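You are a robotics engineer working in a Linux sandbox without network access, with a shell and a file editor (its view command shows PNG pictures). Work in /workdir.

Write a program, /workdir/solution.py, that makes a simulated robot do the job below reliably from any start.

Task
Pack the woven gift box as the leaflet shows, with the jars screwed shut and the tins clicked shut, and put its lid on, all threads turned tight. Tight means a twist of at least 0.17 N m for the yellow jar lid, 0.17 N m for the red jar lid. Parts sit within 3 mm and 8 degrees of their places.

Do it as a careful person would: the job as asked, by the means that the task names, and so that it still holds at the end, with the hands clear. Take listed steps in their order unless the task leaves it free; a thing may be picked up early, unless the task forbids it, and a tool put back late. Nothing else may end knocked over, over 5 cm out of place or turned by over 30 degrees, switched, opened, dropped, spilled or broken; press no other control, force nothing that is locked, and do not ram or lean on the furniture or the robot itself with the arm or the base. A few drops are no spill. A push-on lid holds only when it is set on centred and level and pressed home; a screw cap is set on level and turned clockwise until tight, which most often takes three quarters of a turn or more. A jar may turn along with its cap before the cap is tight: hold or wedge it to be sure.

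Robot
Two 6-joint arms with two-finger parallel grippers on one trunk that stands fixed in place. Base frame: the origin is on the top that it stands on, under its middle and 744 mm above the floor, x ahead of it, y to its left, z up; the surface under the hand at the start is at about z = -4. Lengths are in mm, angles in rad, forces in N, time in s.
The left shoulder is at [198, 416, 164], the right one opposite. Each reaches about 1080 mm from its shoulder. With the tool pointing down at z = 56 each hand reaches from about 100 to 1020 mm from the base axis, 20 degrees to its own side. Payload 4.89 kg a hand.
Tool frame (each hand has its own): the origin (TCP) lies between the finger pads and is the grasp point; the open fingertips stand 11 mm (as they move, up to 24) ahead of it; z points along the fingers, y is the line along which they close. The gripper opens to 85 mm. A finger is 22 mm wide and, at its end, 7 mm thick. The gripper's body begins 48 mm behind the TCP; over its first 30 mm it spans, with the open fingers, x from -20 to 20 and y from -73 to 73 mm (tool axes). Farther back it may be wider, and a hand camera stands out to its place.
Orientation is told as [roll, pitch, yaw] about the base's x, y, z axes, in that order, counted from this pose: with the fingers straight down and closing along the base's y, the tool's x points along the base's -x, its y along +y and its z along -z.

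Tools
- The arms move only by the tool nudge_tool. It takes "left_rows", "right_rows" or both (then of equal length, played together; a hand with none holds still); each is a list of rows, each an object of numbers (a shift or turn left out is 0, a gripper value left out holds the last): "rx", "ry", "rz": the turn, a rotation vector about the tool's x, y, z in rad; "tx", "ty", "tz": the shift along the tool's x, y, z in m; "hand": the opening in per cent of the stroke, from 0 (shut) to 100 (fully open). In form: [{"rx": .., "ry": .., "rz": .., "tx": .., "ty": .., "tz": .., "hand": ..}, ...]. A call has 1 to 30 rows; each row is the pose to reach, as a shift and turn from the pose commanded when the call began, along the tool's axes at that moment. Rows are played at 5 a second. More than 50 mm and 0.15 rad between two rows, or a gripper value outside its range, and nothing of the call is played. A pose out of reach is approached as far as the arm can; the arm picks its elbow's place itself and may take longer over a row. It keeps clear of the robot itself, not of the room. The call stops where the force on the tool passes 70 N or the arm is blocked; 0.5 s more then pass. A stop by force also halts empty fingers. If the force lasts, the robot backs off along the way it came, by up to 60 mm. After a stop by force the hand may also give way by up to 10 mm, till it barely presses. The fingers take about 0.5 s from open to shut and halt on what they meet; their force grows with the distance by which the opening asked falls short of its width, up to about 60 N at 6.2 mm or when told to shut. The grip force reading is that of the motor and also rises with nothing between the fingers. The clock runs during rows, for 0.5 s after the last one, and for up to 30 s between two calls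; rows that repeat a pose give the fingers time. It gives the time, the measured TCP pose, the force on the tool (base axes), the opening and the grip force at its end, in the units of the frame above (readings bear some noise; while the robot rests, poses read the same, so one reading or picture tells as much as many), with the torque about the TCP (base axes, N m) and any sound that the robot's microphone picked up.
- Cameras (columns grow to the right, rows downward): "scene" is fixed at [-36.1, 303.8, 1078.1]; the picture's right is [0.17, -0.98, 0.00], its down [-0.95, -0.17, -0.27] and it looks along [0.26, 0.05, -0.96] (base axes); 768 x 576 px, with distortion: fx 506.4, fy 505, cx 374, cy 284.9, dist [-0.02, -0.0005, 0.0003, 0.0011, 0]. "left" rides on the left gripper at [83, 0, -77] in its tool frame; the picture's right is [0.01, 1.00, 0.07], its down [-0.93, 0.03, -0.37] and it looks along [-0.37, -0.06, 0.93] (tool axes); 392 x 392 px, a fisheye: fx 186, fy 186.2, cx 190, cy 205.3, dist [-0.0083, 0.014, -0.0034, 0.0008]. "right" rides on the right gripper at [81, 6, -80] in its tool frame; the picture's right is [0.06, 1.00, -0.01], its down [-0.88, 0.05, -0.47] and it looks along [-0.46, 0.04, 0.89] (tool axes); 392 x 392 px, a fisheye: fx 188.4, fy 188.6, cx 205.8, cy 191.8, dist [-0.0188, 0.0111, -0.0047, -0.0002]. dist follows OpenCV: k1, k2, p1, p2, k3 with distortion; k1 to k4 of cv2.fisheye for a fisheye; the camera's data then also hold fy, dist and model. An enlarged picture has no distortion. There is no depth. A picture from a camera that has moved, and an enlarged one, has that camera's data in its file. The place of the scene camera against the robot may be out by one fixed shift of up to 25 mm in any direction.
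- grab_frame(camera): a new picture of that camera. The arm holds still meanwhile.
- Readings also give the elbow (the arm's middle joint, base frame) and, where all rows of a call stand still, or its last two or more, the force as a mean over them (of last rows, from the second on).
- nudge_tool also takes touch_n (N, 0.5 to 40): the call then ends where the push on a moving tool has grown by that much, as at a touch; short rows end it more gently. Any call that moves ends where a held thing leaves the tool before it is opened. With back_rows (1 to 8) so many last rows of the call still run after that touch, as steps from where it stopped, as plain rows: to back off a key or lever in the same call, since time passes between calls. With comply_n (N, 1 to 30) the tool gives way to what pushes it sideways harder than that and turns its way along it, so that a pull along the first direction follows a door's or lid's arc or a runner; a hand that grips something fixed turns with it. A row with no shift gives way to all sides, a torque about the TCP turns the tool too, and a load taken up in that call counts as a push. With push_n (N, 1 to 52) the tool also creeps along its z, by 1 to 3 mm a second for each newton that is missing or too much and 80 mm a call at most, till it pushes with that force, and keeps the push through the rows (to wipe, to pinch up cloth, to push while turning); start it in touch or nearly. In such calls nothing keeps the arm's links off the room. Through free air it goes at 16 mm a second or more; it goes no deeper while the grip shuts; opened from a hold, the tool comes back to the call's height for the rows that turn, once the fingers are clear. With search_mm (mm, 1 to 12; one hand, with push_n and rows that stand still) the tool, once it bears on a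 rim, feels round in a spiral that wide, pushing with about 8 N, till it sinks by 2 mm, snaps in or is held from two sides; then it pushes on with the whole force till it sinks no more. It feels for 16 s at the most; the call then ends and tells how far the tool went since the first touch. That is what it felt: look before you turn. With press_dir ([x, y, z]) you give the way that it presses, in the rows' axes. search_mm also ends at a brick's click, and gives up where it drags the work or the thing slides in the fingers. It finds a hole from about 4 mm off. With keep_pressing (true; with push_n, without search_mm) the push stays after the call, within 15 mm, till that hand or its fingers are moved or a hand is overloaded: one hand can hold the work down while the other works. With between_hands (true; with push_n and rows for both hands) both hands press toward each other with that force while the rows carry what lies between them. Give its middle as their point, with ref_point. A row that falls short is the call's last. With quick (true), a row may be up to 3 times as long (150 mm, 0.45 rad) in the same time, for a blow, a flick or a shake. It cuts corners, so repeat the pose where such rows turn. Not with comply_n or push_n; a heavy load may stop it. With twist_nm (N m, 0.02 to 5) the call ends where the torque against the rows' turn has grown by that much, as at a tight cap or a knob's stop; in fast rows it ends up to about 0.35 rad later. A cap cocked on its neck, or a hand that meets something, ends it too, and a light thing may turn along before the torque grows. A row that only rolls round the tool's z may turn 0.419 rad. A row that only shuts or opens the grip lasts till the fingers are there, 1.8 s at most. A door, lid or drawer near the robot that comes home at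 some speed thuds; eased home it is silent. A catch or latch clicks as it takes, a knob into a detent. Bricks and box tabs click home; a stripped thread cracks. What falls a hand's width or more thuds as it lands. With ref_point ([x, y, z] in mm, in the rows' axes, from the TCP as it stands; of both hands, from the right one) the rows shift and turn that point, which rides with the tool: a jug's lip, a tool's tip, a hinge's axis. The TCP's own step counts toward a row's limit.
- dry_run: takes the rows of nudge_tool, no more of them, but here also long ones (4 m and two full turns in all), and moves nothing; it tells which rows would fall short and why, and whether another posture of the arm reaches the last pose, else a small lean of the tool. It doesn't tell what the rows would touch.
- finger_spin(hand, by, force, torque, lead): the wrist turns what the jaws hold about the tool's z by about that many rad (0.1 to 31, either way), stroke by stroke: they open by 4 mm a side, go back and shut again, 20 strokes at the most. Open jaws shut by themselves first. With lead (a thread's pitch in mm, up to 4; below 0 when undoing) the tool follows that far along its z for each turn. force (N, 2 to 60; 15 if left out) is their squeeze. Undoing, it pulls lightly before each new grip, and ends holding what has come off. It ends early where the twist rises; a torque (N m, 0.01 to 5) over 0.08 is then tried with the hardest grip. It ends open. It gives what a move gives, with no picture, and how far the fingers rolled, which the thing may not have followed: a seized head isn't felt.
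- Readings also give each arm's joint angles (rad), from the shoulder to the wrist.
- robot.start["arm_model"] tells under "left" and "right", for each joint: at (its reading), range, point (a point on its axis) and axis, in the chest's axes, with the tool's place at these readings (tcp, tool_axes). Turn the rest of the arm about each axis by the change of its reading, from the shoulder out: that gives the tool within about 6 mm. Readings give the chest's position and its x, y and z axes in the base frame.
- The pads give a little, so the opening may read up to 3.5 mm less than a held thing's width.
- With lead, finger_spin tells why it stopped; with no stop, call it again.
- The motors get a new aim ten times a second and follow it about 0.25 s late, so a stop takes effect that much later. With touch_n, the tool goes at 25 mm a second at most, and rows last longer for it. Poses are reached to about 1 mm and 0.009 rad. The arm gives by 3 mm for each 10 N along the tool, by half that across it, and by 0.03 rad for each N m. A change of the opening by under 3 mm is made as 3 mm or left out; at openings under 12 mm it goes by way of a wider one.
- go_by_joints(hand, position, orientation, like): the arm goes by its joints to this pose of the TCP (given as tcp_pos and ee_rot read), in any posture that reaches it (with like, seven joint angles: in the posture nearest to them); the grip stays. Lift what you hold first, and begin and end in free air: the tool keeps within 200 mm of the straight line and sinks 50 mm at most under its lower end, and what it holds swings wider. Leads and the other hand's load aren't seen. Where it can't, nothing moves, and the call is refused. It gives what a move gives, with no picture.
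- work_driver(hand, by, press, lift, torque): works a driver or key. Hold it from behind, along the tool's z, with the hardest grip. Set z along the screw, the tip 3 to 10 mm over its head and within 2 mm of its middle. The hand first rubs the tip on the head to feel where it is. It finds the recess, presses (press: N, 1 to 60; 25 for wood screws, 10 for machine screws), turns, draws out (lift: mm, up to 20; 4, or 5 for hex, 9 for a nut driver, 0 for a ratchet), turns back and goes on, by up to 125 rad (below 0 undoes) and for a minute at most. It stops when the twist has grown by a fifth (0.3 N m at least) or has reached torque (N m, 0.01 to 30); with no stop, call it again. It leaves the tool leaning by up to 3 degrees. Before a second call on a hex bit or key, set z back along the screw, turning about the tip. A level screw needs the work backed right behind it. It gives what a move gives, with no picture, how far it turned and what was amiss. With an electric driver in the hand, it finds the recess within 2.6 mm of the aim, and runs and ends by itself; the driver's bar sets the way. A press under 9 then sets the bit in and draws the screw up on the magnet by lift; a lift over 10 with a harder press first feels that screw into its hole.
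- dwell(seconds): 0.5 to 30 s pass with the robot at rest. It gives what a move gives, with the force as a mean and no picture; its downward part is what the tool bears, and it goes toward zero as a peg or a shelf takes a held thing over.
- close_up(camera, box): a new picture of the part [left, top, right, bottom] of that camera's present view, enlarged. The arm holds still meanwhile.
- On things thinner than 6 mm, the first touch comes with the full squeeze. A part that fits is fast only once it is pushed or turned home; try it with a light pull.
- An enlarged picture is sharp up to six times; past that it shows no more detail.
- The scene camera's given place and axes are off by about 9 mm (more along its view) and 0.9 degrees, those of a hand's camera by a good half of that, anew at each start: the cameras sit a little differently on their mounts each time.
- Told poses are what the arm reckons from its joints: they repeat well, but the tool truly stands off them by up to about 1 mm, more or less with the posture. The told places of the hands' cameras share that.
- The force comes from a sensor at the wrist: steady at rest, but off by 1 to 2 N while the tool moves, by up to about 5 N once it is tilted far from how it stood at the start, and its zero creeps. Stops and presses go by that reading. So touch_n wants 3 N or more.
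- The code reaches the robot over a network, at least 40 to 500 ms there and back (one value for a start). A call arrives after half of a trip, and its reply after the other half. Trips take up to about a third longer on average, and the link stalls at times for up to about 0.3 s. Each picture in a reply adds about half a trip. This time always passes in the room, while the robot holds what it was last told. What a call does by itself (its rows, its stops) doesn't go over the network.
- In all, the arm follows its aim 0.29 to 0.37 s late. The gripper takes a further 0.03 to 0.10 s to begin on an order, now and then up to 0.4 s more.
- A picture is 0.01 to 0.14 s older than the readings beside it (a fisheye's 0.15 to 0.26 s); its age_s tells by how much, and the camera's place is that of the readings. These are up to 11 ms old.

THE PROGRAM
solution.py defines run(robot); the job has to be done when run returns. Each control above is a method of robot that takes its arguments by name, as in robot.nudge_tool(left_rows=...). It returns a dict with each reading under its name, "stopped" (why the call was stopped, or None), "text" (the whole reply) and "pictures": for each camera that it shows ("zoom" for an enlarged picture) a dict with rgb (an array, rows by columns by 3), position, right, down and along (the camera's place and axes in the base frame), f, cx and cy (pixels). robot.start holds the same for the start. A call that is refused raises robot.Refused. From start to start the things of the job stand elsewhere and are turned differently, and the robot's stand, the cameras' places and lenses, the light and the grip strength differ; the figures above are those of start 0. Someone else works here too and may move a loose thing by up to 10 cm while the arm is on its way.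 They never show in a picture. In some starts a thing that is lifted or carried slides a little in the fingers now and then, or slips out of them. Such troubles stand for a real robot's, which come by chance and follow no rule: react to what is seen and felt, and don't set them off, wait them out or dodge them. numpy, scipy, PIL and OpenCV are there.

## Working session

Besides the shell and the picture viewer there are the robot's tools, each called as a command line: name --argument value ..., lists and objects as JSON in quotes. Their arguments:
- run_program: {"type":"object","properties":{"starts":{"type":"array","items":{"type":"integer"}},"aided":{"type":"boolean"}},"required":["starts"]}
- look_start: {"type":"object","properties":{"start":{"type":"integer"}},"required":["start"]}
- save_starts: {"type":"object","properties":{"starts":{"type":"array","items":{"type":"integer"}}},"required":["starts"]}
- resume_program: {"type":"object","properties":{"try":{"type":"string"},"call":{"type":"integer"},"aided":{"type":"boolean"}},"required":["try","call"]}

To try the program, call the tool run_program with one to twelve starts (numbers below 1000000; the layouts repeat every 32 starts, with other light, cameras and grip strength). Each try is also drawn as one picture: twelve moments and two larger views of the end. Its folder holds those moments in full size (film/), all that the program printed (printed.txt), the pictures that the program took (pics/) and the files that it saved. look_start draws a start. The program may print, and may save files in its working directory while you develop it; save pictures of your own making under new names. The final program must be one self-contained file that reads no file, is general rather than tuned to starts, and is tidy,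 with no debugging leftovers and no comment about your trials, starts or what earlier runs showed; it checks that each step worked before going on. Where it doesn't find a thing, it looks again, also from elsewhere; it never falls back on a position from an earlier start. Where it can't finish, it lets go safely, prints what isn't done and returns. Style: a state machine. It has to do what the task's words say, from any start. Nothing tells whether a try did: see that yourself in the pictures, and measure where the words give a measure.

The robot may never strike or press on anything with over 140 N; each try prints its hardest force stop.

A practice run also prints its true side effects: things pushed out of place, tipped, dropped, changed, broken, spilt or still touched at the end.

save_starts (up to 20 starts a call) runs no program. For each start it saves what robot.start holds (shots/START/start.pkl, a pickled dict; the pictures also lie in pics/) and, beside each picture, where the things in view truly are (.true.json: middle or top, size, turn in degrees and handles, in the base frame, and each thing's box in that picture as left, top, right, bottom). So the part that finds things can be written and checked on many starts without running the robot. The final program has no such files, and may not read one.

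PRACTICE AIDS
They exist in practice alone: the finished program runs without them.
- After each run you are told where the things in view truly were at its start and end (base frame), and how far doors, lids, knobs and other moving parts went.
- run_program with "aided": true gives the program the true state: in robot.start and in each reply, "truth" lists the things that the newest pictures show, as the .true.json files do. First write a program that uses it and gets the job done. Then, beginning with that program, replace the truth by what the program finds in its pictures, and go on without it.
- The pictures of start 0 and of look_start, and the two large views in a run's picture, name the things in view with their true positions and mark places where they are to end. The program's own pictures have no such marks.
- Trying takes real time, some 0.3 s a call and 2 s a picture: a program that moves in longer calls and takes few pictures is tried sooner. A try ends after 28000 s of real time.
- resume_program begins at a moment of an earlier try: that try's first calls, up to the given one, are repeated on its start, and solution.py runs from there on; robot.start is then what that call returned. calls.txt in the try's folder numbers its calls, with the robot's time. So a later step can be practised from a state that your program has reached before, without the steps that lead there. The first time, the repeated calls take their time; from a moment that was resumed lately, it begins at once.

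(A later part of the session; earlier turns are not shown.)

View /tmp/t.png

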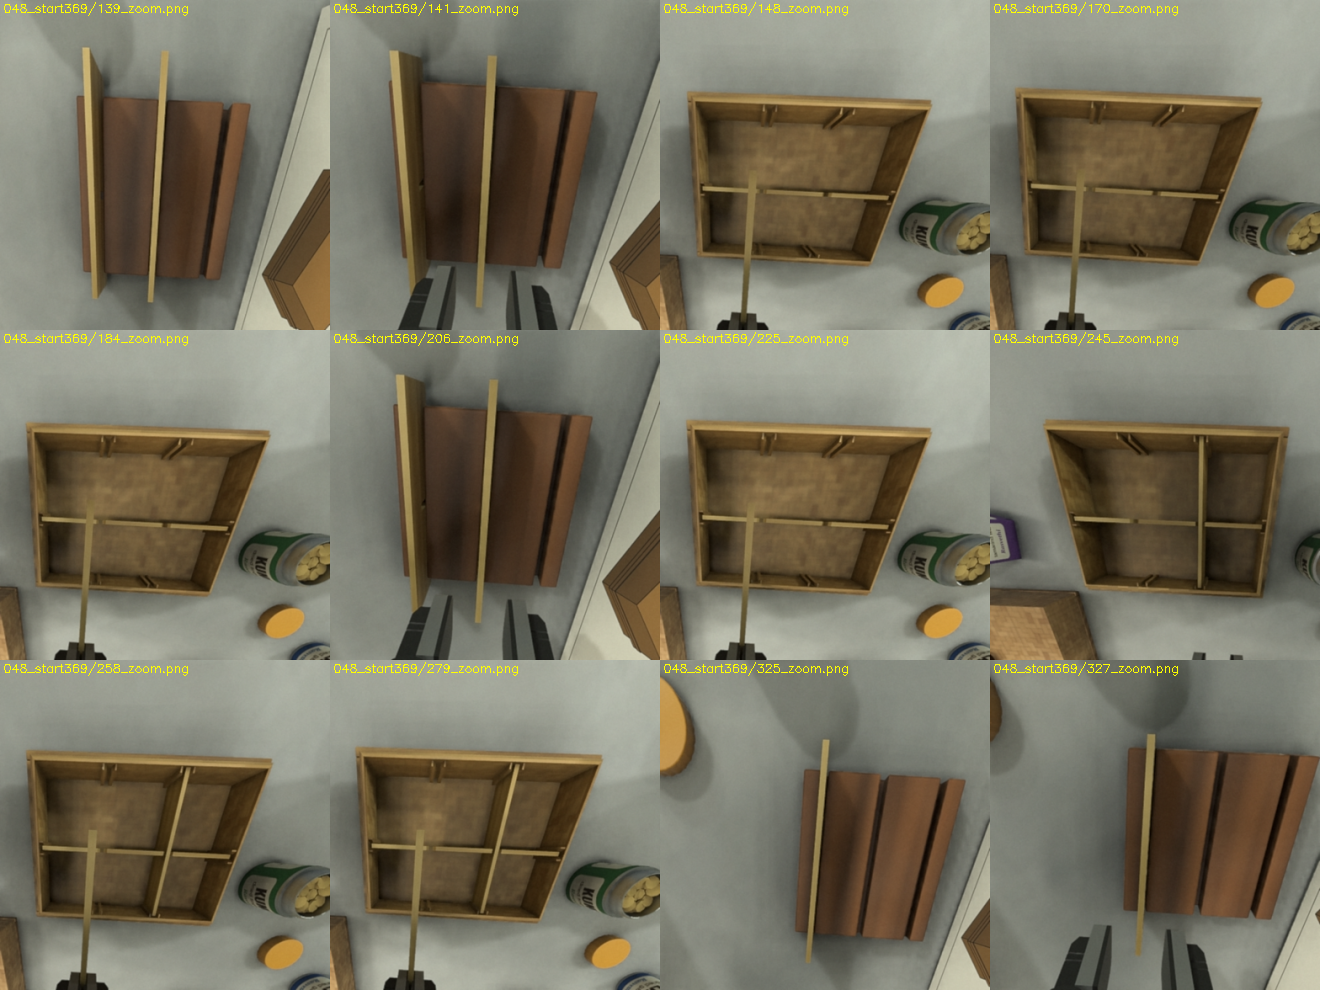

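```bash
cd /workdir && cat dev/exp/h.py; ls dev/exp; cat dev/src/50_things.py
```

```text
import sys,pickle,time,os,traceback
np.set_printoptions(linewidth=200,suppress=True,precision=1,floatmode='fixed')
META=[]; MEAS=[]; LAST={'tag':'','clock':0,'truth':[]}; TRUTH={}; NC=[0]
TN={'box':'woven gift box','yellow jar':'yellow turmeric jar','red jar':'red ginger jar','green tin':'green fingerroot tin','blue tin':'blue galangal tin','yellow lid':'yellow jar lid','red lid':'red jar lid','green lid':'green tin lid','blue lid':'blue tin lid','purple carton':'purple tea carton','white carton':'white tea carton','first short divider':'short divider','second short divider':'short divider'}
def note_truth(T):
    LAST['truth']=T; shorts=[t for t in T if t['name']=='short divider']
    for t in T:
        if t['name']!='short divider':
            o=TRUTH.get(t['name']); h=LAST.get('packer') and LAST['packer'].thing
            if o and 'centre' in t and t['name']!='leaflet' and t['name']!='rhizome' and norm(np.subtract(o['centre'],t['centre']))>6 and t['name'] not in LAST.get('touched',()): print('  MOVED',t['name'],o['centre'],t['centre'],t.get('tilt'))
            TRUTH[t['name']]=t
    if len(shorts)==2: TRUTH['short divider 1'],TRUTH['short divider 2']=shorts
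def true_of(thing):
    L=[t for t in LAST['truth'] if t['name']==TN.get(thing.name,thing.name) and 'centre' in t]
    return min(L,key=lambda t:norm(t['centre']-thing.pose.pos)) if L else None
_call=Rig.call
def call(self,control,**a):
    r=_call(self,control,**a); NC[0]+=1
    if 'truth' in r and r.get('pictures'): note_truth(r['truth'])
    LAST['r']=r; LAST['clock']=r.get('clock') or LAST.get('clock')
    if r.get('stopped') or a.get('push_n',0)>=12 or 'heard' in r:
        arm=self.arms['right_rows' in a]
        print('    #',NC[0],' '.join('%s=%s'%(k,v) for k,v in a.items() if 'rows' not in k),(r.get('stopped') or '').split(';')[0].replace('the force on the tool changed by as much as was asked','touch').replace('stopped in ',''),r.get('heard',''),arm.pose.pos,'yaw %.2f'%arm.pose.yaw,'lean',(arm.pose.rot[:2,2]*1000).astype(int),'F',arm.force.round().astype(int),'T',arm.torque[2],'w',arm.opening)
    return r
Rig.call=call
_picture=Camera.picture
def picture(self,data,of_load=False):
    p=_picture(self,data,of_load); arm=self.arm; p.index=len(META)
    META.append(dict({k:v for k,v in data.items() if k!='rgb'},balls=p.robot_balls.astype('f4'),tag=LAST['tag'],hand=arm.side,tcp=tuple(arm.pose),opening=arm.opening,truth=LAST.get('truth'),fix=tuple(self.correction),call=NC[0])); return p
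Camera.picture=picture
SHAPES={v:k for k,v in list(globals().items()) if isinstance(v,Shape)}
_fit=fit_edges
def fit_edges(*a,**k):
    LAST['fit']=f=_fit(*a,**k); return f
def record(kind,pictures,thing,**k):
    MEAS.append(dict(kind=kind,pics=[p.index for p in pictures],name=thing.name,shape=SHAPES[thing.shape],prior=tuple(thing.pose),scale=thing.scale,truth=true_of(thing),tag=LAST['tag'],**k))
def err(thing,pose):
    t=true_of(thing)
    if not t: return ''
    return 'err %s %s'%(pose.to_base(UP*thing.shape.height*thing.scale/2*(72/76 if thing.shape in(SHUT_JAR,SHUT_TIN) else 1))-t['centre'],'TILT %d'%t['tilt'] if t['tilt']>1 else '')
_measure=Bench.measure
def measure(self,pictures,thing,*a,**k):
    record('measure',pictures,thing,screens=[(tuple(b.pose),b.half,b.round) for b in self.screens(thing)]); old=thing.pose
    try: return _measure(self,pictures,thing,*a,**k)
    finally: f=LAST['fit']; print('   m%d'%(len(MEAS)-1),thing.name,f.pose.pos,'d',f.pose.pos-old.pos,'sup %.2f %.2f'%(f.support,f.weakest),err(thing,thing.pose if thing.pose is not old else f.pose@thing.stance(old.tips)),'tips %d'%thing.pose.tips if thing.pose.tips else '')
Bench.measure=measure
_photo=Bench.photo
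def photo(self,arm,thing,*a):
    p=_photo(self,arm,thing,*a)
    if thing is self.held:
        record('held',[p],thing); t=true_of(thing)
        if t: print('   h%d'%(len(MEAS)-1),'in hand true-assumed',(t['centre']-thing.points(UP*thing.shape.height/2))@arm.pose.rot,'tilt',t['tilt'],'w %.1f/%.1f'%(arm.opening,thing.width),arm.squeeze)
    return p
Bench.photo=photo
_cg=Hold.check_grip
def check_grip(self):
    try: _cg(self)
    finally:
        d=self.grip.pos-self.first_grip.pos
        print('   grip w %.1f/%.1f F %.0f'%(self.arm.opening,self.grasp.width,self.arm.squeeze),*(('first',self.first_shift,'sup %.2f'%LAST['fit'].support) if self.first_shift is not None else ()),'SLID %s'%d if d.any() else '')
Hold.check_grip=check_grip
_si=Hold.slot_in
def slot_in(self,t):
    try: r=_si(self,t); print('   height %.1f'%r); return r
    finally: d=(self.grip.pos-self.first_grip.pos)[2]; print('   felt dz %.1f'%d,'SLID' if abs(d)>3 else '')
Hold.slot_in=slot_in
_find=Bench.candidates
def candidates(self,pictures,thing,*a):
    r=sorted(_find(self,pictures,thing,*a),key=lambda c:-c[0]); print('   find',thing.name,[(round(float(c[0]),2),c[1].pose.tips) for c in r[:3]],*((r[0][1].pose.pos,err(r[0][1],r[0][1].pose)) if r else ())); return r
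Bench.candidates=candidates
class Dumper(pickle.Pickler):
    def persistent_id(self,o):
        if isinstance(o,Shape): return ('g',SHAPES[o])
        if isinstance(o,type) and globals().get(o.__name__) is o and o.__module__==__name__: return ('g',o.__name__)
        if o is LAST['packer'].rig.robot or o is LAST['packer'].bench.overview or isinstance(o,Setback) or type(o).__name__=='method': return ('n',)
DUMPED=[]
def dump(packer):
    m=str(packer.setback)
    if m not in DUMPED and len(DUMPED)<8:
        try: Dumper(open('state%d.pkl'%len(DUMPED),'wb')).dump(packer)
        except Exception as e: print('dump failed',e)
        DUMPED.append(m)
def wrap_state(name):
    f=getattr(Packer,name)
    def g(self):
        LAST['packer']=self; LAST['tag']=name; things=list(self.unchecked)
        if self.hold: LAST['touched']=[TN.get(self.thing.name,self.thing.name)]
        if name not in('choose','recover'): print(name.upper(),self.thing and self.thing.name,self.arm.side,'#',NC[0],'t',LAST['clock'],*('yaw %.1f lean %.1f'%(self.grasp_plan.tool(self.thing.pose).yaw,self.grasp_plan.local.lean),np.round(self.grasp_plan[3:5],1).tolist(),self.aside) if name=='grasp' else ())
        if name=='recover': dump(self)
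        r=f(self)
        if name=='check': print('   =>',[(t.name,np.round(t.misplacement(),2).tolist(),bool(t.packed)) for t in things])
        if name=='read_leaflet': print('   =>',[(t.name,np.sign(t.seat.pos[:2]).astype(int).tolist()) for t in self.steps if t.shape in(JAR,TIN,CARTON)])
        if name=='calibrate': b=self.bench; t=TRUTH.get('woven gift box'); print('   => scale %.3f table %.1f sup %.2f %.2f'%(b.box.scale,b.table,LAST['fit'].support,LAST['fit'].weakest),t and (round(t['size'][0]/188.2,3),t['foot_top_z']),err(b.box,b.box.pose))
        return r
    setattr(Packer,name,g)
for _s in State:
    if _s is not State.END: wrap_state(_s.name.lower())
_run=globals().get('run')
def run(robot):
    sys.stdout=open('log.txt','w',buffering=1); t0=time.time(); note_truth(robot.start.get('truth',[]))
    try: globals().get('main',_run)(robot)
    except Exception: traceback.print_exc(file=sys.stdout)
    finally: pickle.dump((META,TRUTH),open('meta.pkl','wb')); pickle.dump(MEAS,open('meas.pkl','wb')); print('real',round(time.time()-t0),'cpu',round(time.process_time()),'clock',LAST['clock'])
base0.py
e1.py
e10.py
e11.py
e12.py
e13.py
e2.py
e3.py
e4.py
e5.py
e5b.py
e5c.py
e5d.py
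e5e.py
e5f.py
e5g.py
e5h.py
e6.py
e7.py
e8.py
e9.py
h.py
probe.py
# ---------------------------------------------------------------- the things

class Tint(namedtuple("Tint", "hue vividness lightness")):
    """Ranges of colour, taken against the table's grey; the hue is in degrees."""

    def match(self, colours):
        hue = np.degrees(np.arctan2(colours[..., 2], colours[..., 1]))
        hue = wrap(hue - np.mean(self.hue), 360) + np.mean(self.hue)
        values = hue, norm(colours[..., 1:]), colours[..., 0]
        return np.exp(-sum(((value - np.clip(value, *limits)) / soft) ** 2
                           for value, limits, soft in zip(values, self, (8, 0.06, 0.12))))


class Mixed(tuple):
    """Any of several tints."""

    def match(self, colours):
        return np.max([tint.match(colours) for tint in self], 0)


WOOD = Tint((55, 82), (0.28, 0.8), (-0.9, 0.45))
PALE_WOOD = Tint((57, 85), (0.2, 0.7), (-0.15, 0.55))
DARK_WOOD = Tint((30, 75), (0.2, 0.6), (-0.9, -0.05))
PAPER = Tint((-180, 180), (0.0, 0.13), (0.22, 1.5))
LABEL = Tint((-180, 180), (0.0, 0.25), (0.2, 1.5))


@dataclass(frozen=True, eq=False)
class Shape:
    """A kind of thing at scale 1, with its origin in the middle of its foot."""
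    half: tuple
    height: float
    period: float             # the turn after which it looks the same; 0 if it is round
    top: tuple                # half sizes and height of the coloured patch seen from above
    edges: Edges
    mark: Edges = None        # where a second colour shows, such as a label's
    width: float = 0.0        # between the fingers
    depth: float = 0.0        # of the fingertips under its highest point
    squeeze: float = 0.0      # by which the opening asked falls short of its width
    hold_at: tuple = (0,)     # how far from its middle it may be taken, the best first

    def corners(self, margin=0.0):
        signs = np.array(list(itertools.product((-1, 1), (-1, 1), (0, 1))))
        return signs * [self.half[0] + margin, self.half[1] + margin, self.height]

    def balls(self):
        """Balls that cover it while it is carried."""
        radius = np.clip(0.45 * min(self.half), 5, 16)
        extents = np.maximum(np.r_[self.half, self.top[2] / 2] - 0.8 * radius, 0)
        axes = [np.linspace(-e, e, 1 + int(np.ceil(1.3 * e / radius))) for e in extents]
        return np.array(list(itertools.product(*axes, [radius]))) + [0, 0, self.top[2] / 2, 0]

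    def turns(self):
        """The turns that leave it as it is."""
        return np.arange(0, 2 * np.pi - 0.01, self.period or np.pi / 12)

    @property
    def margin(self):
        return min(0.3 * min(self.top[:2]) + 1, 10)

    def outline(self, margin):
        """Points that far outside the rim of the top patch, as many on each side."""
        half_x, half_y, z = self.top
        if not self.period:
            return ring(half_x + margin, z).points
        along = np.clip(0.06 * half_x / abs(margin), 1, 4) * margin
        return (sides(0, half_x + along, 0.6 * half_y, z, count=24)
                + sides(1, half_y + margin, 0.85 * half_x, z, count=24)).points


SIDE_ON = 1.8                             # the slope of an edge that is seen from the side only
FLOOR, RIM, LEDGE = 4.0, 50.0, 34.5       # heights on the box; its lid rests on the ledge
CELL = np.array([57.0, 28.4])             # from the middle of the box to that of a corner cell


def divider(half, hold_at):
    edges = sides(1, 1.5, half - 4, 42, 1, count=24) + sides(0, half, 0.8, 41.5, count=6)
    return Shape((half, 1.5), 42, np.pi, (half, 1.5, 42), edges, None, 3, 16, 9, hold_at)


def cap(radius, top, below=None):
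    """A round lid, by itself or on a vessel."""
    edges = ring(radius, top - 1, slope=-0.2) + ring(radius, top - 15, slope=SIDE_ON)
    half = radius if below is None else below.half[0]
    return Shape((half, half), top, 0, (radius, radius, top), edges, None, 2 * radius, 10, 8)


def hoops(radius, offsets):
    """Rings round a cylinder that lies along x."""
    first, *others = (ring(radius, offset, slope=np.pi / 2) for offset in offsets)
    return sum(others, first).placed(Pose.tipped(radius * UP, 0, 1), 1)


def roller(radius, half, *seams):
    """A lying cylinder with a coloured band between these seams at either end."""
    edges = sides(1, radius, 0.9 * seams[0], radius, count=20) + hoops(radius, np.outer((1, -1), seams).flat)
    return Shape((half, radius), 2 * radius, np.pi, (half, 0.95 * radius, 1.5 * radius), edges,
                 hoops(radius, np.multiply((1, -1), seams[0] - 2.5)))


BOX = Shape((94.1, 65.5), RIM, np.pi, (90, 62, 45), rectangle(83.7, 55.2, RIM, -1))
WOVEN_LID = Shape((94.6, 66), 84, np.pi, (93, 65, 60), rectangle(93.7, 65.1, 59.8),
                  ring(6, 83, count=12), 25, 14, 25)
LONG_DIVIDER, SHORT_DIVIDER = divider(83, (0, 14, -14)), divider(54.5, (24, 35, 16))
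DIVIDERS = (LONG_DIVIDER, SHORT_DIVIDER)
HOLDER = Shape((46, 46), 19, np.pi / 2, (48, 48, 22), rectangle(45, 45, 19))
JAR = Shape((22, 22), 72, 0, (20, 20, 58),
            ring(21, 54.7) + ring(22, 48, slope=SIDE_ON) + ring(22, 12, slope=SIDE_ON),
            ring(22, 45.7, slope=1.95) + ring(22, 14.2, slope=1.95), 34.6, 10.5, 4)
TIN = Shape((21, 21), 72, 0, (15, 15, 64),
            ring(17.9, 72, 1) + ring(17.1, 72, -1) + ring(21, 62.5, 1, -0.9, 24)
            + ring(21.1, 56.5, slope=SIDE_ON) + ring(21.1, 3, slope=SIDE_ON),
            ring(21, 52.7, slope=1.95) + ring(21, 6, slope=1.95), 37, 10.5, 4)
JAR_LID, TIN_LID = cap(20.5, 15), cap(21, 15)
SHUT_JAR, SHUT_TIN = cap(20.5, 76, JAR), cap(21, 76, TIN)
CARTON = Shape((20, 20), 75, np.pi / 2, (20, 20, 75),
               rectangle(20, 20, 75) + rectangle(20, 20, 0, slope=SIDE_ON), None, 40, 12)
TALL_SHAPES, CAPS = (JAR, TIN, CARTON), (JAR_LID, TIN_LID)
LYING = {         # what a fallen thing looks like, and how far from its foot the middle of that is
    JAR: (roller(22, 27.5, 18, 13.7), 30),
    TIN: (roller(21.1, 27, 26.7), 30),
    JAR_LID: (roller(20.5, 7.5, 7.5), 7.5),
    TIN_LID: (roller(21, 7.5, 7.5), 7.5),
    CARTON: (Shape((37.5, 20), 40, np.pi, (37.5, 20, 40),
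                   rectangle(37.5, 20, 40) + rectangle(37.5, 20, 0, slope=SIDE_ON),
                   sides(0, 31, 14, 40)), 37.5)}

SHEET = Pose(np.array([-101.2, -21.7, 6.0]), turn([np.pi / 3, 0, 0]))
LEAFLET = Shape((49, 17), 75, 2 * np.pi, (49, 34, 43.5),
                rectangle(49.2, 34.3, 0, -1).placed(SHEET @ Pose.upright([101.2, 43.3, 0]), 1)
                + rectangle(210, 149, 0, 1).placed(SHEET @ Pose.upright([0, 149, 0]), 1),
                (sides(0, 178, 30, 0) + sides(0, 25, 30, 0)).placed(SHEET @ Pose.upright([0, 45, 0]), 1))
DRAWN_CELLS = {       # where the picture of the filled box shows the top of what is in each cell
    (-1, -1): (29, 136, 0), (0, -1): (46, 139.5, 0), (1, -1): (63.5, 124.5, 0),
    (-1, 1): (37, 148, 0), (0, 1): (54.5, 152, 0), (1, 1): (72, 137, 0)}
INKS = {"yellow": Tint((60, 95), (0.25, 1.0), (-0.6, 0.0)),
        "red": Tint((5, 45), (0.18, 1.0), (-0.8, -0.1)),
        "green": Tint((125, 185), (0.12, 1.0), (-0.8, -0.1)),
        "blue": Tint((-145, -95), (0.15, 1.0), (-0.8, -0.1)),
        "purple": Tint((-75, -25), (0.2, 1.0), (-1.4, -0.3)),
        "white": Tint((-180, 180), (0.0, 0.12), (-0.4, 0.1))}


@dataclass(eq=False)
class Thing:
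    """One thing of the job, and what is known of it."""
    name: str
    shape: Shape
    tint: Tint
    mark_tint: Tint = None
    pose: Pose = None
    scale: float = 1.0
    host: object = None       # what it goes into or onto
    seat: Pose = None         # its place there, at scale 1
    packed: bool = False
    refuted: list = field(default_factory=list)      # places where a close look did not find it
    failed: list = field(default_factory=list)       # grasps that did not work out

    def points(self, local):
        return self.pose.to_base(np.asarray(local) * self.scale)

    @property
    def summit(self):
        corners = self.points(self.shape.corners())
        return at_height(corners.mean(0), corners[:, 2].max())

    def stance(self, tips):
        """Its pose against its stand-in's."""
        if tips == 1:
            return Pose.tipped(self.scale * np.array([-LYING[self.shape][1], 0, self.shape.half[0]]), 0, 1)
        return Pose.tipped(self.scale * self.shape.height * tips / 2 * UP, 0, tips)

    def stand_in(self, tips):
        """An upright thing that looks as this one does when it is tipped so many times."""
        pose = self.pose and self.pose @ self.stance(tips).inverse()
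        if tips != 1:
            return replace(self, pose=pose)
        colour = self.mark_tint or self.tint
        return replace(self, pose=pose, shape=LYING[self.shape][0], mark_tint=colour,
                       tint=self.tint if self.shape in CAPS else Mixed((self.tint, colour, LABEL)))

    @property
    def width(self):
        return self.shape.width * self.scale

    @property
    def place(self):
        """The pose in which it is to end."""
        return self.host.pose @ Pose(self.seat.pos * self.scale, self.seat.rot)

    @property
    def merged(self):
        """Whether it is a lid that has become part of its vessel."""
        return bool(self.host) and self.host.shape in (SHUT_JAR, SHUT_TIN)

    def cover(self, lid):
        """From now on a vessel is handled and looks like one thing with this lid, or with none."""
        bare = all_things()[self.name]
        self.shape = {JAR: SHUT_JAR, TIN: SHUT_TIN}[bare.shape] if lid else bare.shape
        self.tint = (lid or bare).tint

    def misplacement(self):
        """How far it is from its place: sideways, upward and in yaw."""
        miss = self.pose.pos - self.place.pos
        yaw = self.shape.period and wrap(self.pose.bearing - self.place.bearing, self.shape.period)
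        return norm(miss[:2]), miss[2], abs(yaw)

    @property
    def near_place(self):
        return bool(self.host and self.pose and self.host.pose) and self.misplacement()[0] < 12

    def block(self, half_x, half_y, height):
        return Block.standing(self.pose.pos, self.pose.bearing, self.scale * half_x, self.scale * half_y,
                              self.pose.pos[2] + self.scale * height, not self.shape.period)

    @property
    def blocks(self):
        if self.shape is BOX:
            return [self.block(*BOX.half, LEDGE), self.block(88, 59.5, RIM)]
        if self.shape is WOVEN_LID:
            return [self.block(*WOVEN_LID.half, 62), self.block(13, 13, WOVEN_LID.height)]
        if self.shape is LEAFLET:
            stand = Pose(self.points(SHEET.to_base([0, 149, -100])), self.pose.rot @ SHEET.rot)
            return [Block(stand, self.scale * np.array([212, 152, 102]))]
        if self.pose.tips:
            half = self.scale * np.r_[self.shape.half, self.shape.height / 2]
            return [Block(self.pose.ahead(half[2]), half, not self.shape.period)]
        return [self.block(*self.shape.half, self.shape.height)]


def all_things():
    """The things by their names. An open vessel is told by its contents and its label's bands."""
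    return {thing.name: thing for thing in (
        Thing("woven lid", WOVEN_LID, WOOD, DARK_WOOD),
        Thing("box", BOX, WOOD),
        Thing("leaflet", LEAFLET, WOOD, PAPER),
        Thing("yellow jar", JAR, Tint((56, 82), (0.57, 1.6), (-0.65, 0.15)),
              Tint((62, 90), (0.45, 1.5), (-0.8, 0.1))),
        Thing("red jar", JAR, Tint((58, 81), (0.3, 0.58), (-0.28, 0.3)),
              Tint((5, 48), (0.25, 1.3), (-1.2, -0.1))),
        Thing("green tin", TIN, Tint((58, 85), (0.23, 0.58), (-0.6, 0.15)),
              Tint((125, 185), (0.15, 0.7), (-1.2, -0.1))),
        Thing("blue tin", TIN, Tint((42, 73), (0.18, 0.58), (-0.6, 0.15)),
              Tint((-135, -100), (0.16, 0.9), (-1.2, -0.1))),
        Thing("yellow lid", JAR_LID, Tint((65, 93), (0.5, 1.8), (-0.45, 0.4))),
        Thing("red lid", JAR_LID, Tint((8, 50), (0.43, 1.3), (-0.85, 0.1))),
        Thing("green lid", TIN_LID, Tint((136, 183), (0.21, 0.7), (-0.85, 0.1))),
        Thing("blue lid", TIN_LID, Tint((-132, -104), (0.28, 0.9), (-0.85, 0.2))),
        Thing("purple carton", CARTON, Tint((-68, -32), (0.24, 0.7), (-0.7, 0.15))),
        Thing("white carton", CARTON, PAPER),
        Thing("divider holder", HOLDER, DARK_WOOD),
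        Thing("long divider", LONG_DIVIDER, PALE_WOOD),
        Thing("first short divider", SHORT_DIVIDER, PALE_WOOD),
        Thing("second short divider", SHORT_DIVIDER, PALE_WOOD))}
```

```bash
cd /workdir && cat dev/src/70_bench.py dev/src/80_grasps.py
```

```text
# ---------------------------------------------------------------- keeping track of the table

SURVEY = {       # x, y, z, yaw and lean of the tool; together the pictures cover the work area
    "right": [(450, -250, 280, 0.0, 0), (370, -300, 280, -1.6, 0.2), (230, -130, 260, 3.1, 0),
              (420, -80, 260, 1.6, 0.2), (380, 260, 260, 1.5, 0), (170, 190, 260, 2.4, 0.15),
              (110, 170, 260, 1.7, 0.1), (330, 40, 260, 3.1, -0.25)],
    "left": [(20, 790, 280, -2.4, 0.1), (180, 800, 280, 3.0, 0.2), (400, 760, 280, 1.5, 0),
             (430, 520, 300, 0.3, 0), (410, 560, 260, 3.0, 0.2), (400, 330, 260, 2.0, 0),
             (440, 300, 260, 0.2, -0.1), (420, 60, 260, -1.2, 0.2), (200, 130, 260, -2.8, 0),
             (330, 60, 260, 0, 0.2)]}
SWEEP = [(-2.5, 0, 0), (-1.9, 0.3, 20), (-1.25, 0, 40), (-0.6, -0.3, 30), (0, 0, 0),
         (0.6, 0.3, 0), (1.25, 0, 40), (1.9, -0.3, 30), (2.5, 0, 0)]       # yaw, lean and rise
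UNSEEN_ROOM = [Block.standing([0, 0], 0, 3000, 3000, 90), Block.standing([1600, 0], 0, 1000, 3000, 900)]
LEAST_SCORE, LEAST_DIVIDER_SCORE, LEAST_SUPPORT = 0.09, 0.27, 0.42


class Bench:
    """What is known of the things on the table, and the ways of looking at them."""

    def __init__(self, rig):
        self.rig = rig
        self.cameras = {arm: Camera(rig, arm) for arm in rig.arms}
        self.things = all_things()
        self.box, self.leaflet = self.things["box"], self.things["leaflet"]
        self.holder = self.things["divider holder"]
        self.dividers = [thing for thing in self.things.values() if thing.shape in DIVIDERS]
        self.table = -4.0
        self.ground = None
        self.room = None              # on the ground's grid, how far it is to anything foreign
        self.held = None
        self.measured_by = None       # the arm that last measured the box
        self.overview = {}
        self.calibrated = []
        rig.obstacles = self.obstacles

    def standing(self, ignore=()):
        return [thing for thing in self.things.values()
                if thing.pose and thing is not self.held and thing not in ignore and not thing.merged]

    def contents(self):
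        return [thing for thing in self.standing() if thing.near_place]

    def packing(self):
        return [self.box] + self.contents()

    def obstacles(self, ignore):
        if not self.leaflet.pose:
            return UNSEEN_ROOM
        sheet = self.leaflet.pose
        wall = Block.standing(self.leaflet.points([0, 170, 0]) + 500 * sheet.rot[:, 1], sheet.bearing,
                              3000, 500, 900)
        return ([Block.standing([0, 0], 0, 3000, 3000, self.table), wall]
                + [block for thing in self.standing(ignore) for block in thing.blocks])

    def note(self, thing, pose):
        """Takes down a new pose. The box keeps its front, and what is in it moves with it."""
        if thing is self.box and thing.pose:
            pose = pose.turned(np.pi * (pose.rot[:, 0] @ thing.pose.rot[:, 0] < 0))
            for content in self.contents():
                content.pose = pose @ thing.pose.inverse() @ content.pose
        thing.pose = pose

    def go(self, arm, goal, **how):
        """Travels low with a load or over a short way, else high over whatever else stands about."""
        far = self.held is None and norm((goal.pos - arm.aim.pos)[:2]) > 300
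        self.rig.travel(arm, goal, CRUISE if far else 0.0, **how)

    def park(self, arm):
        parks = [park for park in self.rig.parks(arm) if abs(park.pos[1]) > 450]
        self.rig.travel(arm, parks[0], CRUISE)

    def view(self, arm, subject, place, yaw, **how):
        self.go(arm, self.cameras[arm].viewpoint(subject, place, yaw), rest=3, **how)

    def photo(self, arm, thing, margin=14.0):
        return self.cameras[arm].zoom(thing.points(thing.shape.corners(margin)), thing is self.held)

    # -- finding

    def survey(self, attempt):
        """Takes pictures of the whole work area, from both hands."""
        rise = 20.0 * (attempt % 4)
        for arm in reversed(self.rig.arms):
            camera, pictures = self.cameras[arm], []
            for x, y, z, yaw, lean in SURVEY[arm.side]:
                with suppress(Blocked):
                    self.rig.travel(arm, Pose.down([x, y, z + rise], yaw + rise / 60, lean), CRUISE, rest=3)
                    pictures.append(camera.frame())
            self.overview[arm] = pictures
            if arm not in self.calibrated:
                calibrate(camera, pictures)
        self.ground = Ground(self.surveyed, self.table)

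    @property
    def surveyed(self):
        return sum(self.overview.values(), [])

    def look_round(self, arm, centre, height, radius, count, field=None):
        """Pictures from all round a spot, enlarged to this half width if one is given."""
        pictures, camera, yaw = [], self.cameras[arm], arm.pose.yaw
        for angle in yaw + np.arange(count) * 2 * np.pi / count:
            self.view(arm, centre, at_height(centre, height) + radius * heading(angle), yaw)
            if field:
                picture = camera.zoom(at_height(centre, self.table + 40) + ring(field, 0).points)
            else:
                picture = camera.frame()
            pictures.append(self.ground.balance(picture))
        return pictures

    def candidates(self, pictures, thing, sought, area, fallen):
        """Where these pictures may show one of the sought things, with scores."""
        ignore, step, feet = [thing], 4.0, [self.table]
        if thing in self.dividers:
            ignore, step, feet = [thing, self.holder], 1.0, [self.table, self.table + 4.5]
        elif thing is self.box:
            ignore = self.packing()
            thing = replace(thing, tint=Mixed(part.tint for part in ignore))
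        elif thing.shape.half[0] < 30:
            ignore += [self.box] + self.dividers
        stances = (0, 1) if fallen and thing.shape in LYING else (0,)
        unsure = 0.05 if thing is self.leaflet or not self.calibrated else 0.0
        for tips, foot in itertools.product(stances, feet):
            for score, seen in sightings(pictures, thing.stand_in(tips), self.standing(ignore + sought),
                                         area, step, foot, unsure):
                guess = replace(thing, pose=seen.pose @ thing.stance(tips), scale=seen.scale)
                score *= 0.5 ** sum(norm((guess.pose.pos - spot)[:2]) < 10 for spot in thing.refuted)
                if score > (LEAST_DIVIDER_SCORE if thing in self.dividers else LEAST_SCORE):
                    yield score, guess

    def find(self, pictures, things, centre, reach, fallen=False):
        """Takes down the likeliest places of things within reach of a centre; returns those found."""
        area, sites, guesses = np.clip(centre[:2] + [[-reach], [reach]], *WORK_AREA), [], {}
        weights = np.zeros((len(things), 32 * len(things)))
        for row, thing in enumerate(things):
            for score, guess in self.candidates(pictures, thing, things, area, fallen):
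                sites.append(guess.pose.pos[:2])
                cell = row, np.argmax(norm(sites - sites[-1]) < 25)
                weight = np.sqrt(score * np.exp(-(norm(sites[-1] - centre[:2]) / reach) ** 2))
                if weight > weights[cell]:
                    weights[cell], guesses[cell] = weight, guess
        found = [cell for cell in zip(*linear_sum_assignment(-weights)) if cell in guesses]
        for cell in found:
            self.note(things[cell[0]], guesses[cell].pose)
            things[cell[0]].scale = guesses[cell].scale
        return [things[row] for row, _ in found]

    def take_stock(self, things, fallen=False):
        """Finds things in the survey's pictures, rather near the box than far from it."""
        centre, reach = (self.box.pose.pos, 650) if self.box.pose else (WORK_AREA.mean(0), 1000)
        return self.find(self.surveyed, things, centre, reach, fallen)

    def map_room(self):
        """The table is the job's own between its things; elsewhere it may end or be someone else's."""
        points, things = self.ground.points, self.standing([self.leaflet])
        balls = np.dstack([points, np.full(points.shape[:2], 30)])
        known = np.any([thing.blocks[0].gaps(balls) < 0 for thing in things], 0)
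        bounds = ConvexHull([thing.pose.pos[:2] for thing in things + [self.leaflet]]).equations
        own = (points[..., :2] @ bounds[:, :2].T + bounds[:, 2]).max(-1) < 30
        bare = ndimage.median_filter(self.ground.bare | known, 3)
        self.room = own * ndimage.distance_transform_edt(bare) * Ground.STEP

    def find_dividers(self, arm, centre):
        """Looks closely round a spot for the dividers that are not yet in the box."""
        pictures = self.look_round(arm, centre, self.table + 290, 45, 3, field=170)
        loose = [thing for thing in self.dividers if not thing.packed and thing is not self.held]
        for thing in loose:
            thing.pose = None
        for thing in loose:
            self.find(pictures, [thing], centre, 190)

    def displaced(self, pictures, thing, reach):
        """The loose things near this one that no longer show where they were; it may have knocked them."""
        return [other for other in self.standing([thing])
                if thing.pose and norm(other.pose.pos - thing.pose.pos) < reach
                and other.shape in LYING and not other.near_place
                and likeness(pictures, other.stand_in(other.pose.tips)) < 0.35]

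    def search(self, arm, thing, attempt):
        """Looks for a thing round where it was last seen; on later attempts all over the table."""
        if thing in self.dividers:
            if attempt > 1:
                self.survey(attempt)
                self.take_stock([self.holder])
            last = (attempt < 2 and thing.pose or self.holder.pose or self.box.pose).pos
            self.find_dividers(arm, last + 50 * min(attempt, 3) * heading(2.4 * attempt))
            return bool(thing.pose)
        if attempt > 1 or not thing.pose:
            self.survey(attempt + 1)
            return thing in self.take_stock([thing] + self.displaced(self.surveyed, thing, 1000), attempt > 0)
        last, reach = thing.pose.pos, 230 + 110 * attempt
        pictures = self.look_round(arm, last, self.table + 280 + 50 * attempt, 80 + 30 * attempt, 5)
        return thing in self.find(pictures, [thing] + self.displaced(pictures, thing, reach), last, reach, True)

    # -- measuring

    def sweep(self, arm):
        """Calibrates a camera by turning it over the box; the first time also sizes the box."""
        def poses(spot):
            facing = arm.mirror * arm.polar(Pose.down(spot, 0))[0]
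            wanted = [Pose.down(spot + rise * UP, facing + yaw, lean) for yaw, lean, rise in SWEEP]
            return [pose for pose, gap in zip(wanted, self.rig.own_gaps(arm, wanted)) if gap > 20]

        camera, box, frames, zooms = self.cameras[arm], self.box, [], []
        shifts = sorted(lattice(np.array([100, 0, 0]), np.array([0, 100, 0]), 50), key=norm)
        for pose in max((poses(box.pose.pos + shift + 155 * UP) for shift in shifts), key=len):
            self.go(arm, pose, rest=3)
            frames.append(camera.frame())
            zooms.append(self.photo(arm, box, 25))
        calibrate(camera, self.overview[arm] + frames + zooms)
        if not self.calibrated:
            self.size_up(zooms)
        self.calibrated.append(arm)

    def size_up(self, pictures):
        """The empty box tells the table's height and the size of all the parts."""
        box = self.box
        fit = fit_edges(pictures, BOX.edges, box.pose, box.scale, freedoms((2, 2, 2), (0, 0, 0.02), 0.02),
                        (2.5, 1.5, 0.8, 0.6), screens=self.screens(box))
        if min(fit.support - 0.2, fit.weakest + 0.12) < LEAST_SUPPORT:
            raise Missing(box)
        box.pose, self.table = fit.pose, fit.pose.pos[2]
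        self.ground = Ground(self.surveyed, self.table)
        for thing in self.things.values():
            if thing is not self.leaflet:
                thing.scale, thing.pose = fit.scale, thing.pose and thing.pose.at_height(self.table)

    def screens(self, thing):
        """The blocks that may hide parts of a thing."""
        through = [thing, self.leaflet] + ([self.box] + self.dividers if thing in self.dividers else [])
        return [block for other in self.standing(through) if norm(other.pose.pos - thing.pose.pos) < 220
                for block in other.blocks]

    def footing(self, thing):
        """The height of what a thing is taken to stand on."""
        if thing.near_place and not thing.pose.tips:
            return thing.place.pos[2]
        return thing.pose.pos[2] if thing.shape in (BOX, *DIVIDERS) else self.table

    def fitted(self, pictures, thing, doubt):
        """The stand-in of a thing, settled onto the pictures' edges."""
        seen, screens = thing.stand_in(thing.pose.tips), self.screens(thing)
        shape, last = seen.shape, seen.pose
        spins = np.arange(-4, 5) / max(shape.half) if shape.period else [0.0]
        shifts = lattice(doubt * last.rot[:, 0], doubt * last.rot[:, 1], 0.6)
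        free = freedoms((2, 2, 0.3 * (len(pictures) > 1 and not thing.pose.tips)),
                        (0, 0, 0.03 * bool(shape.period)))
        for foot in (self.footing(thing), last.pos[2]):
            pose = search_edges(pictures, shape.edges, last.at_height(foot), thing.scale, shifts,
                                np.outer(spins, UP), 0.5, screens)
            fit = fit_edges(pictures, shape.edges, pose, thing.scale, free, (1.0, 0.7, 0.6), screens=screens)
            if min(fit.support, fit.weakest + 0.22) > LEAST_SUPPORT:
                return replace(seen, pose=fit.pose)
        raise Missing(thing)

    def measure(self, pictures, thing, doubt=10.0):
        """Takes a thing's pose from close pictures; it has to be within doubt of the last one."""
        tips, axis = thing.pose.tips, thing.pose.rot[:, 2]
        seen = self.fitted(pictures, thing, doubt)
        if thing.shape not in (BOX, *DIVIDERS) and not thing.near_place and seen.pose.pos[2] < self.table + 3:
            seen.pose = seen.pose.at_height(self.table)
        if tips == 1 and thing.shape in TALL_SHAPES and not top_is_ahead(pictures, seen):
            seen.pose = seen.pose.turned(np.pi)
        if seen.shape in CAPS:
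            tips = 2 * is_hollow(pictures, seen)
        self.note(thing, seen.pose @ thing.stance(tips))
        thing.refuted.clear()
        if thing.pose.rot[:, 2] @ axis < 0:
            raise Setback(f"the {thing.name} is the other way up")

    def inspect(self, arm, things, yaw, height, beyond=0.0):
        """Measures things from two sides, with the camera this high and this far past them."""
        subject = np.mean([thing.summit for thing in things], 0)
        pictures = {thing: [] for thing in things}
        for side in (-1, 1):
            place = at_height(subject, height) + beyond * heading(yaw)
            self.view(arm, subject, place + 38 * side * heading(yaw + np.pi / 2), yaw)
            for thing in things:
                pictures[thing].append(self.photo(arm, thing))
        for thing in things:
            self.measure(pictures[thing], thing)
        if self.box in things:
            self.measured_by = arm
        return pictures

    # -- the leaflet

    def read_leaflet(self, arm):
        """The colour that the leaflet's picture of the filled box shows in each cell."""
        leaflet, camera = self.leaflet, self.cameras[arm]
        spots = np.array(list(DRAWN_CELLS.values()), float)

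        def on_sheet(points):
            return leaflet.points(SHEET.to_base(points))

        self.view(arm, on_sheet(spots.mean(0)), on_sheet([40, 250, 250]), leaflet.pose.bearing + np.pi / 2)
        fit = fit_edges([camera.frame()], LEAFLET.edges, leaflet.pose, leaflet.scale,
                        freedoms((5, 5, 2), (0, 0, 0.02)), (10, 5, 3), 0.8)
        if fit.support < LEAST_SUPPORT:
            raise Missing(leaflet)
        leaflet.pose = fit.pose
        picture = camera.zoom(on_sheet(spots.mean(0) + ring(55, 0).points))

        def shades(points):
            return picture.pick(picture.shades, picture.project(on_sheet(points)))

        paper = np.median(shades(spots.mean(0) + ring(42, 0).points), 0)
        shifts = lattice(np.array([5, 0, 0]), np.array([0, 5, 0]), 1.0)
        dots = shifts[:, None, None] + spots[:, None] + ring(2.5, 0, count=10).points
        suits = np.stack([tint.match(shades(dots) - paper).mean(-1) for tint in INKS.values()], -1)
        suit = max(suits, key=lambda table: table[linear_sum_assignment(-table)].sum())
        cells, inks = linear_sum_assignment(-suit)
        if np.sort(suit[cells, inks])[1] < 0.4:
            raise Setback("the leaflet could not be read")
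        return {list(INKS)[ink]: list(DRAWN_CELLS)[cell] for cell, ink in zip(cells, inks)}


# ---------------------------------------------------------------- choosing how to take and set down

RELEASE_GAP = 4.5
WAISTS = (40.0, 28.0, 14.0)   # the heights at which a leaning hand takes a tall thing
RELAY_COST = 2.0              # of first bringing a thing within easier reach


class Grasp(namedtuple("Grasp", "arm local width depth gap stance", defaults=(0, Pose.upright([0, 0, 0])))):
    """A way to take a thing.

    local is the tool's pose against it; the fingers reach over it by depth and open wider by gap.
    stance is how the thing is set down from it.
    """

    @property
    def opening(self):
        return min(self.width + self.gap, STROKE)

    def tool(self, pose):
        """The tool's pose that holds the thing in this pose."""
        return pose @ self.local

    def before(self, pose):
        """The pose from which the fingers go round the thing."""
        return self.tool(pose).ahead(-self.depth - 25)

    def has_room(self, rig, pose, ignore):
        """Whether the hand can come to a thing in this pose, and lift it from there."""
        tool = self.tool(pose)
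        way = straight(tool, self.before(pose), 15) + [tool, tool.shifted(100 * UP)]
        gaps = rig.own_gaps(self.arm, way, opening=self.opening, load=NO_LOAD, ignore=ignore)
        return gaps.min() > -1 and rig.can_make_way(self.arm, way)


def by_the_top(arm, thing, leans=(0.0,)):
    """Grasps at a thing's upper end, with their costs."""
    shape = thing.shape
    yaws = shape.turns() + (np.pi / 2 if shape is WOVEN_LID else 0)
    depths = (shape.depth, 0.75 * shape.depth, 6.0)
    for yaw, lean, along, depth in itertools.product(yaws, leans, shape.hold_at, depths):
        corner = 11 * lean        # a leaning finger meets the thing nearer to its lower corner
        z = max(shape.height * thing.scale - depth, 3 + (11 - abs(corner)) * abs(np.sin(lean)))
        local = (Pose.down(z * UP + along * heading(yaw), yaw, lean)
                 @ Pose.upright([-corner, 0, -tip_ahead(thing.width)]))
        yield (0.1 * shape.hold_at.index(along) + 3 * (1 - depth / shape.depth),
               Grasp(arm, local, thing.width, depth))


def by_the_waist(arm, thing, leans):
    """Leaning grasps round a tall thing's body, with their costs.

    The pads have to reach its widest part, while its near end stays clear of the knuckles.
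    """
    shape, scale = thing.shape, thing.scale
    width = 2 * shape.half[0] * scale
    flank = width / (2 if shape.period else 4)
    for yaw, lean, waist in itertools.product(shape.turns(), leans, WAISTS):
        near_end = scale * max(np.subtract((0, shape.top[2]), waist) * np.cos(lean)) + flank * abs(np.sin(lean))
        reach = min(9, 32 - near_end)
        if reach + 11 / abs(np.tan(lean)) > 16 - flank:
            local = Pose.down(waist * scale * UP, yaw, lean).ahead(reach - tip_ahead(width))
            yield 0.02 * (WAISTS[0] - waist), Grasp(arm, local, width, 48)


def tipped_up(tool, thing):
    """How the tool can stand a thing up; one that is upside down it can only bring onto its side."""
    if thing.pose.tips < 2:
        return Pose.upright([0, 0, 0])
    hinge = unit(np.cross(UP, tool.rot[:, 2]))
    return Pose(thing.shape.half[0] * thing.scale * UP, turn(hinge * np.pi / 2) @ thing.pose.rot)


def leaning(arm, thing):
    """Grasps that reach further than upright ones, or take a fallen thing: to stand it up, or as it lies."""
    tall, tips = thing.shape in TALL_SHAPES, thing.pose.tips
    leans = [(0.25, 0.5, 0.75), (0.62, 0.79, 0.95) + tall * (1.25, 1.57, 1.9, 2.2), (0.01, 0.3, 0.62, 0.79, 0.95)]
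    for cost, grasp in (by_the_waist if tall else by_the_top)(arm, thing, np.outer(leans[tips], (1, -1)).flat):
        if tips == 2:
            grasp = grasp._replace(local=thing.stance(tips) @ grasp.local)
        first = grasp.tool(thing.pose)
        if first.rot[2, 2] > -0.4 or abs(first.rot[2, 1]) > 0.6:
            continue
        for stance, more in ((tipped_up(first, thing), 0), (thing.stance(tips), 1.5 * RELAY_COST)):
            last = grasp.tool(stance)
            balls = placed_balls(hand_balls(grasp.width), *last)
            if last.lean < 1.0 and (balls[:, 2] > balls[:, 3]).all():
                yield (cost + more + 1.5 * max(first.lean, last.lean) + abs(first.rot[2, 1]),
                       grasp._replace(stance=stance))
                break


def by_the_ends(arm, thing):
    """Grasps that fetch a lying thing, as it lies, from where it has rolled against something."""
    length, radius = thing.shape.height * thing.scale, thing.shape.half[0] * thing.scale
    depth = 2 * radius - 7 if thing.shape in TALL_SHAPES else thing.shape.depth
    stance = thing.stance(1)
    for yaw, lean in itertools.product((np.pi / 2, -np.pi / 2), (0, 0.35, -0.35, 0.7, -0.7)):
        tool = Pose.down(stance.ahead(length / 2).pos, yaw, lean).ahead(depth - radius - tip_ahead(length))
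        yield (2 * RELAY_COST + 1.5 * abs(lean),
               Grasp(arm, stance.inverse() @ tool, length, depth, stance=stance))


def easiest_grasp(bench, thing, options):
    """Of these grasps of one arm, the easiest where the thing is, and its cost."""
    rig, pose, box = bench.rig, thing.pose, bench.box
    own_costs, options = zip(*options)
    arm = options[0].arm
    tools = [grasp.tool(pose) for grasp in options]
    raised = [tool.shifted(100 * UP) for tool in tools]
    outward = (pose.pos - box.pose.pos) / max(norm(pose.pos - box.pose.pos), 300)
    own_costs = [cost - 0.05 * outward @ tool.rot[:, 0]
                 + sum(0.3 + (old.apart(tool) < 30) for old_arm, old in thing.failed if old_arm is arm)
                 for cost, tool in zip(own_costs, tools)]
    ignore = [box] + bench.dividers if thing.near_place and thing.shape in DIVIDERS else [thing]
    found = []
    for gap, gap_cost in ((18, 0.0), (10, 0.25), (5, 0.7)):
        how = dict(opening=options[0]._replace(gap=gap).opening, ignore=ignore)
        costs = (rig.strain(arm, tools, least=-1, **how) + 0.5 * rig.strain(arm, raised, **how)
                 + 0.5 * rig.strain(arm, [grasp.before(pose) for grasp in options], **how))
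        found += [(cost + gap_cost, i, gap) for i, cost in enumerate(costs + own_costs)]
    for cost, i, gap in sorted(found)[:80]:
        grasp = options[i]._replace(gap=gap)
        if np.isfinite(cost) and grasp.has_room(rig, pose, ignore):
            return cost, grasp
    return np.inf, None


def easiest_turn(bench, grasp, thing, place):
    """Of the poses that put the thing at this place, the easiest for the hand, and its cost."""
    rig, arm = bench.rig, grasp.arm
    options = [place.turned(angle) for angle in thing.shape.turns()]
    tools = [grasp.tool(pose) for pose in options]
    ignore = [thing, thing.host] + (bench.dividers if thing.shape in DIVIDERS else [])
    how = dict(opening=grasp.width + RELEASE_GAP, load=NO_LOAD, ignore=ignore)
    costs = (rig.strain(arm, tools, least=-5, **how)
             + 0.5 * rig.strain(arm, [tool.shifted(90 * UP) for tool in tools], **how)
             + [0.02 * abs(arm.polar(tool)[3] - arm.polar(arm.pose)[3]) for tool in tools])
    return costs.min(), options[costs.argmin()]


def choose_grasp(bench, thing, at_work):
    """How to take the thing, and whether it first has to be stood up or brought nearer."""
    def packing_cost(grasp):
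        return (easiest_turn(bench, grasp, thing, thing.place)[0] + (grasp.arm not in bench.calibrated)
                + (2.0 if thing.near_place else 0.2) * (grasp.arm is not at_work))

    arms, options = bench.rig.arms, [(np.inf, None, False)]
    relay = RELAY_COST + min(packing_cost(next(by_the_top(arm, thing))[1]) for arm in arms)
    if thing.shape in DIVIDERS or thing.near_place or not free_spots(bench, thing):
        relay = np.inf
    for arm in [] if thing.pose.tips else arms:
        cost, grasp = easiest_grasp(bench, thing, by_the_top(arm, thing))
        if grasp:
            options += [(cost + packing_cost(grasp), grasp, False), (cost + relay, grasp, True)]
    if all(cost > relay for cost, _, _ in options):
        for arm, ways in itertools.product(arms, [leaning] + [by_the_ends] * (thing.pose.tips == 1)):
            cost, grasp = easiest_grasp(bench, thing, ways(arm, thing))
            options.append((cost + relay, grasp, True))
    _, grasp, aside = min(options, key=lambda option: option[0])
    if not grasp:
        raise Missing(thing, "cannot be taken where it seems to be")
    return grasp, aside


def free_spots(bench, thing):
    """Spots among the job's things with room for this one; nearest the box first."""
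    radius = norm(thing.shape.half) * thing.scale
    spots = bench.ground.points[::3, ::3][bench.room[::3, ::3] > radius + 15]
    balls = np.c_[spots + 10 * UP, np.full(len(spots), radius + 22)]
    clear = np.all([block.gaps(balls) > 0 for block in bench.obstacles([thing])[1:]], 0)
    return sorted(spots[clear], key=lambda spot: norm(spot - bench.box.pose.pos))[:150]


def resting_place(bench, grasp, thing):
    """A pose on the table that this grasp can put the thing in, from where it is easily taken."""
    def strain(way, poses):
        how = dict(opening=way.width + RELEASE_GAP, load=NO_LOAD, ignore=[thing])
        return (rig.strain(way.arm, [way.tool(pose) for pose in poses], least=-1, **how)
                + rig.strain(way.arm, [way.before(pose).shifted(30 * UP) for pose in poses], **how))

    rig, best, stance = bench.rig, (np.inf, None), grasp.stance
    ways = leaning(grasp.arm, replace(thing, pose=stance)) if stance.tips else by_the_top(bench.calibrated[0], thing)
    next_grasp = min(ways, key=lambda way: way[0])[1]
    for spot in free_spots(bench, thing):
        detour = norm(spot - bench.box.pose.pos) / 500
        if detour + 0.2 > best[0]:
            break
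        poses = [Pose.upright(spot, yaw) @ stance for yaw in np.arange(12) * np.pi / 6]
        later = 0.5 * strain(next_grasp, poses)
        costs = detour + strain(grasp, poses) + (later if stance.tips else later.min())
        if costs.min() < best[0] and grasp._replace(gap=RELEASE_GAP).has_room(rig, poses[costs.argmin()], [thing]):
            best = (costs.min(), poses[costs.argmin()])
    if best[1] is None:
        raise Setback(f"there is no free spot for the {thing.name}")
    return best[1]
```

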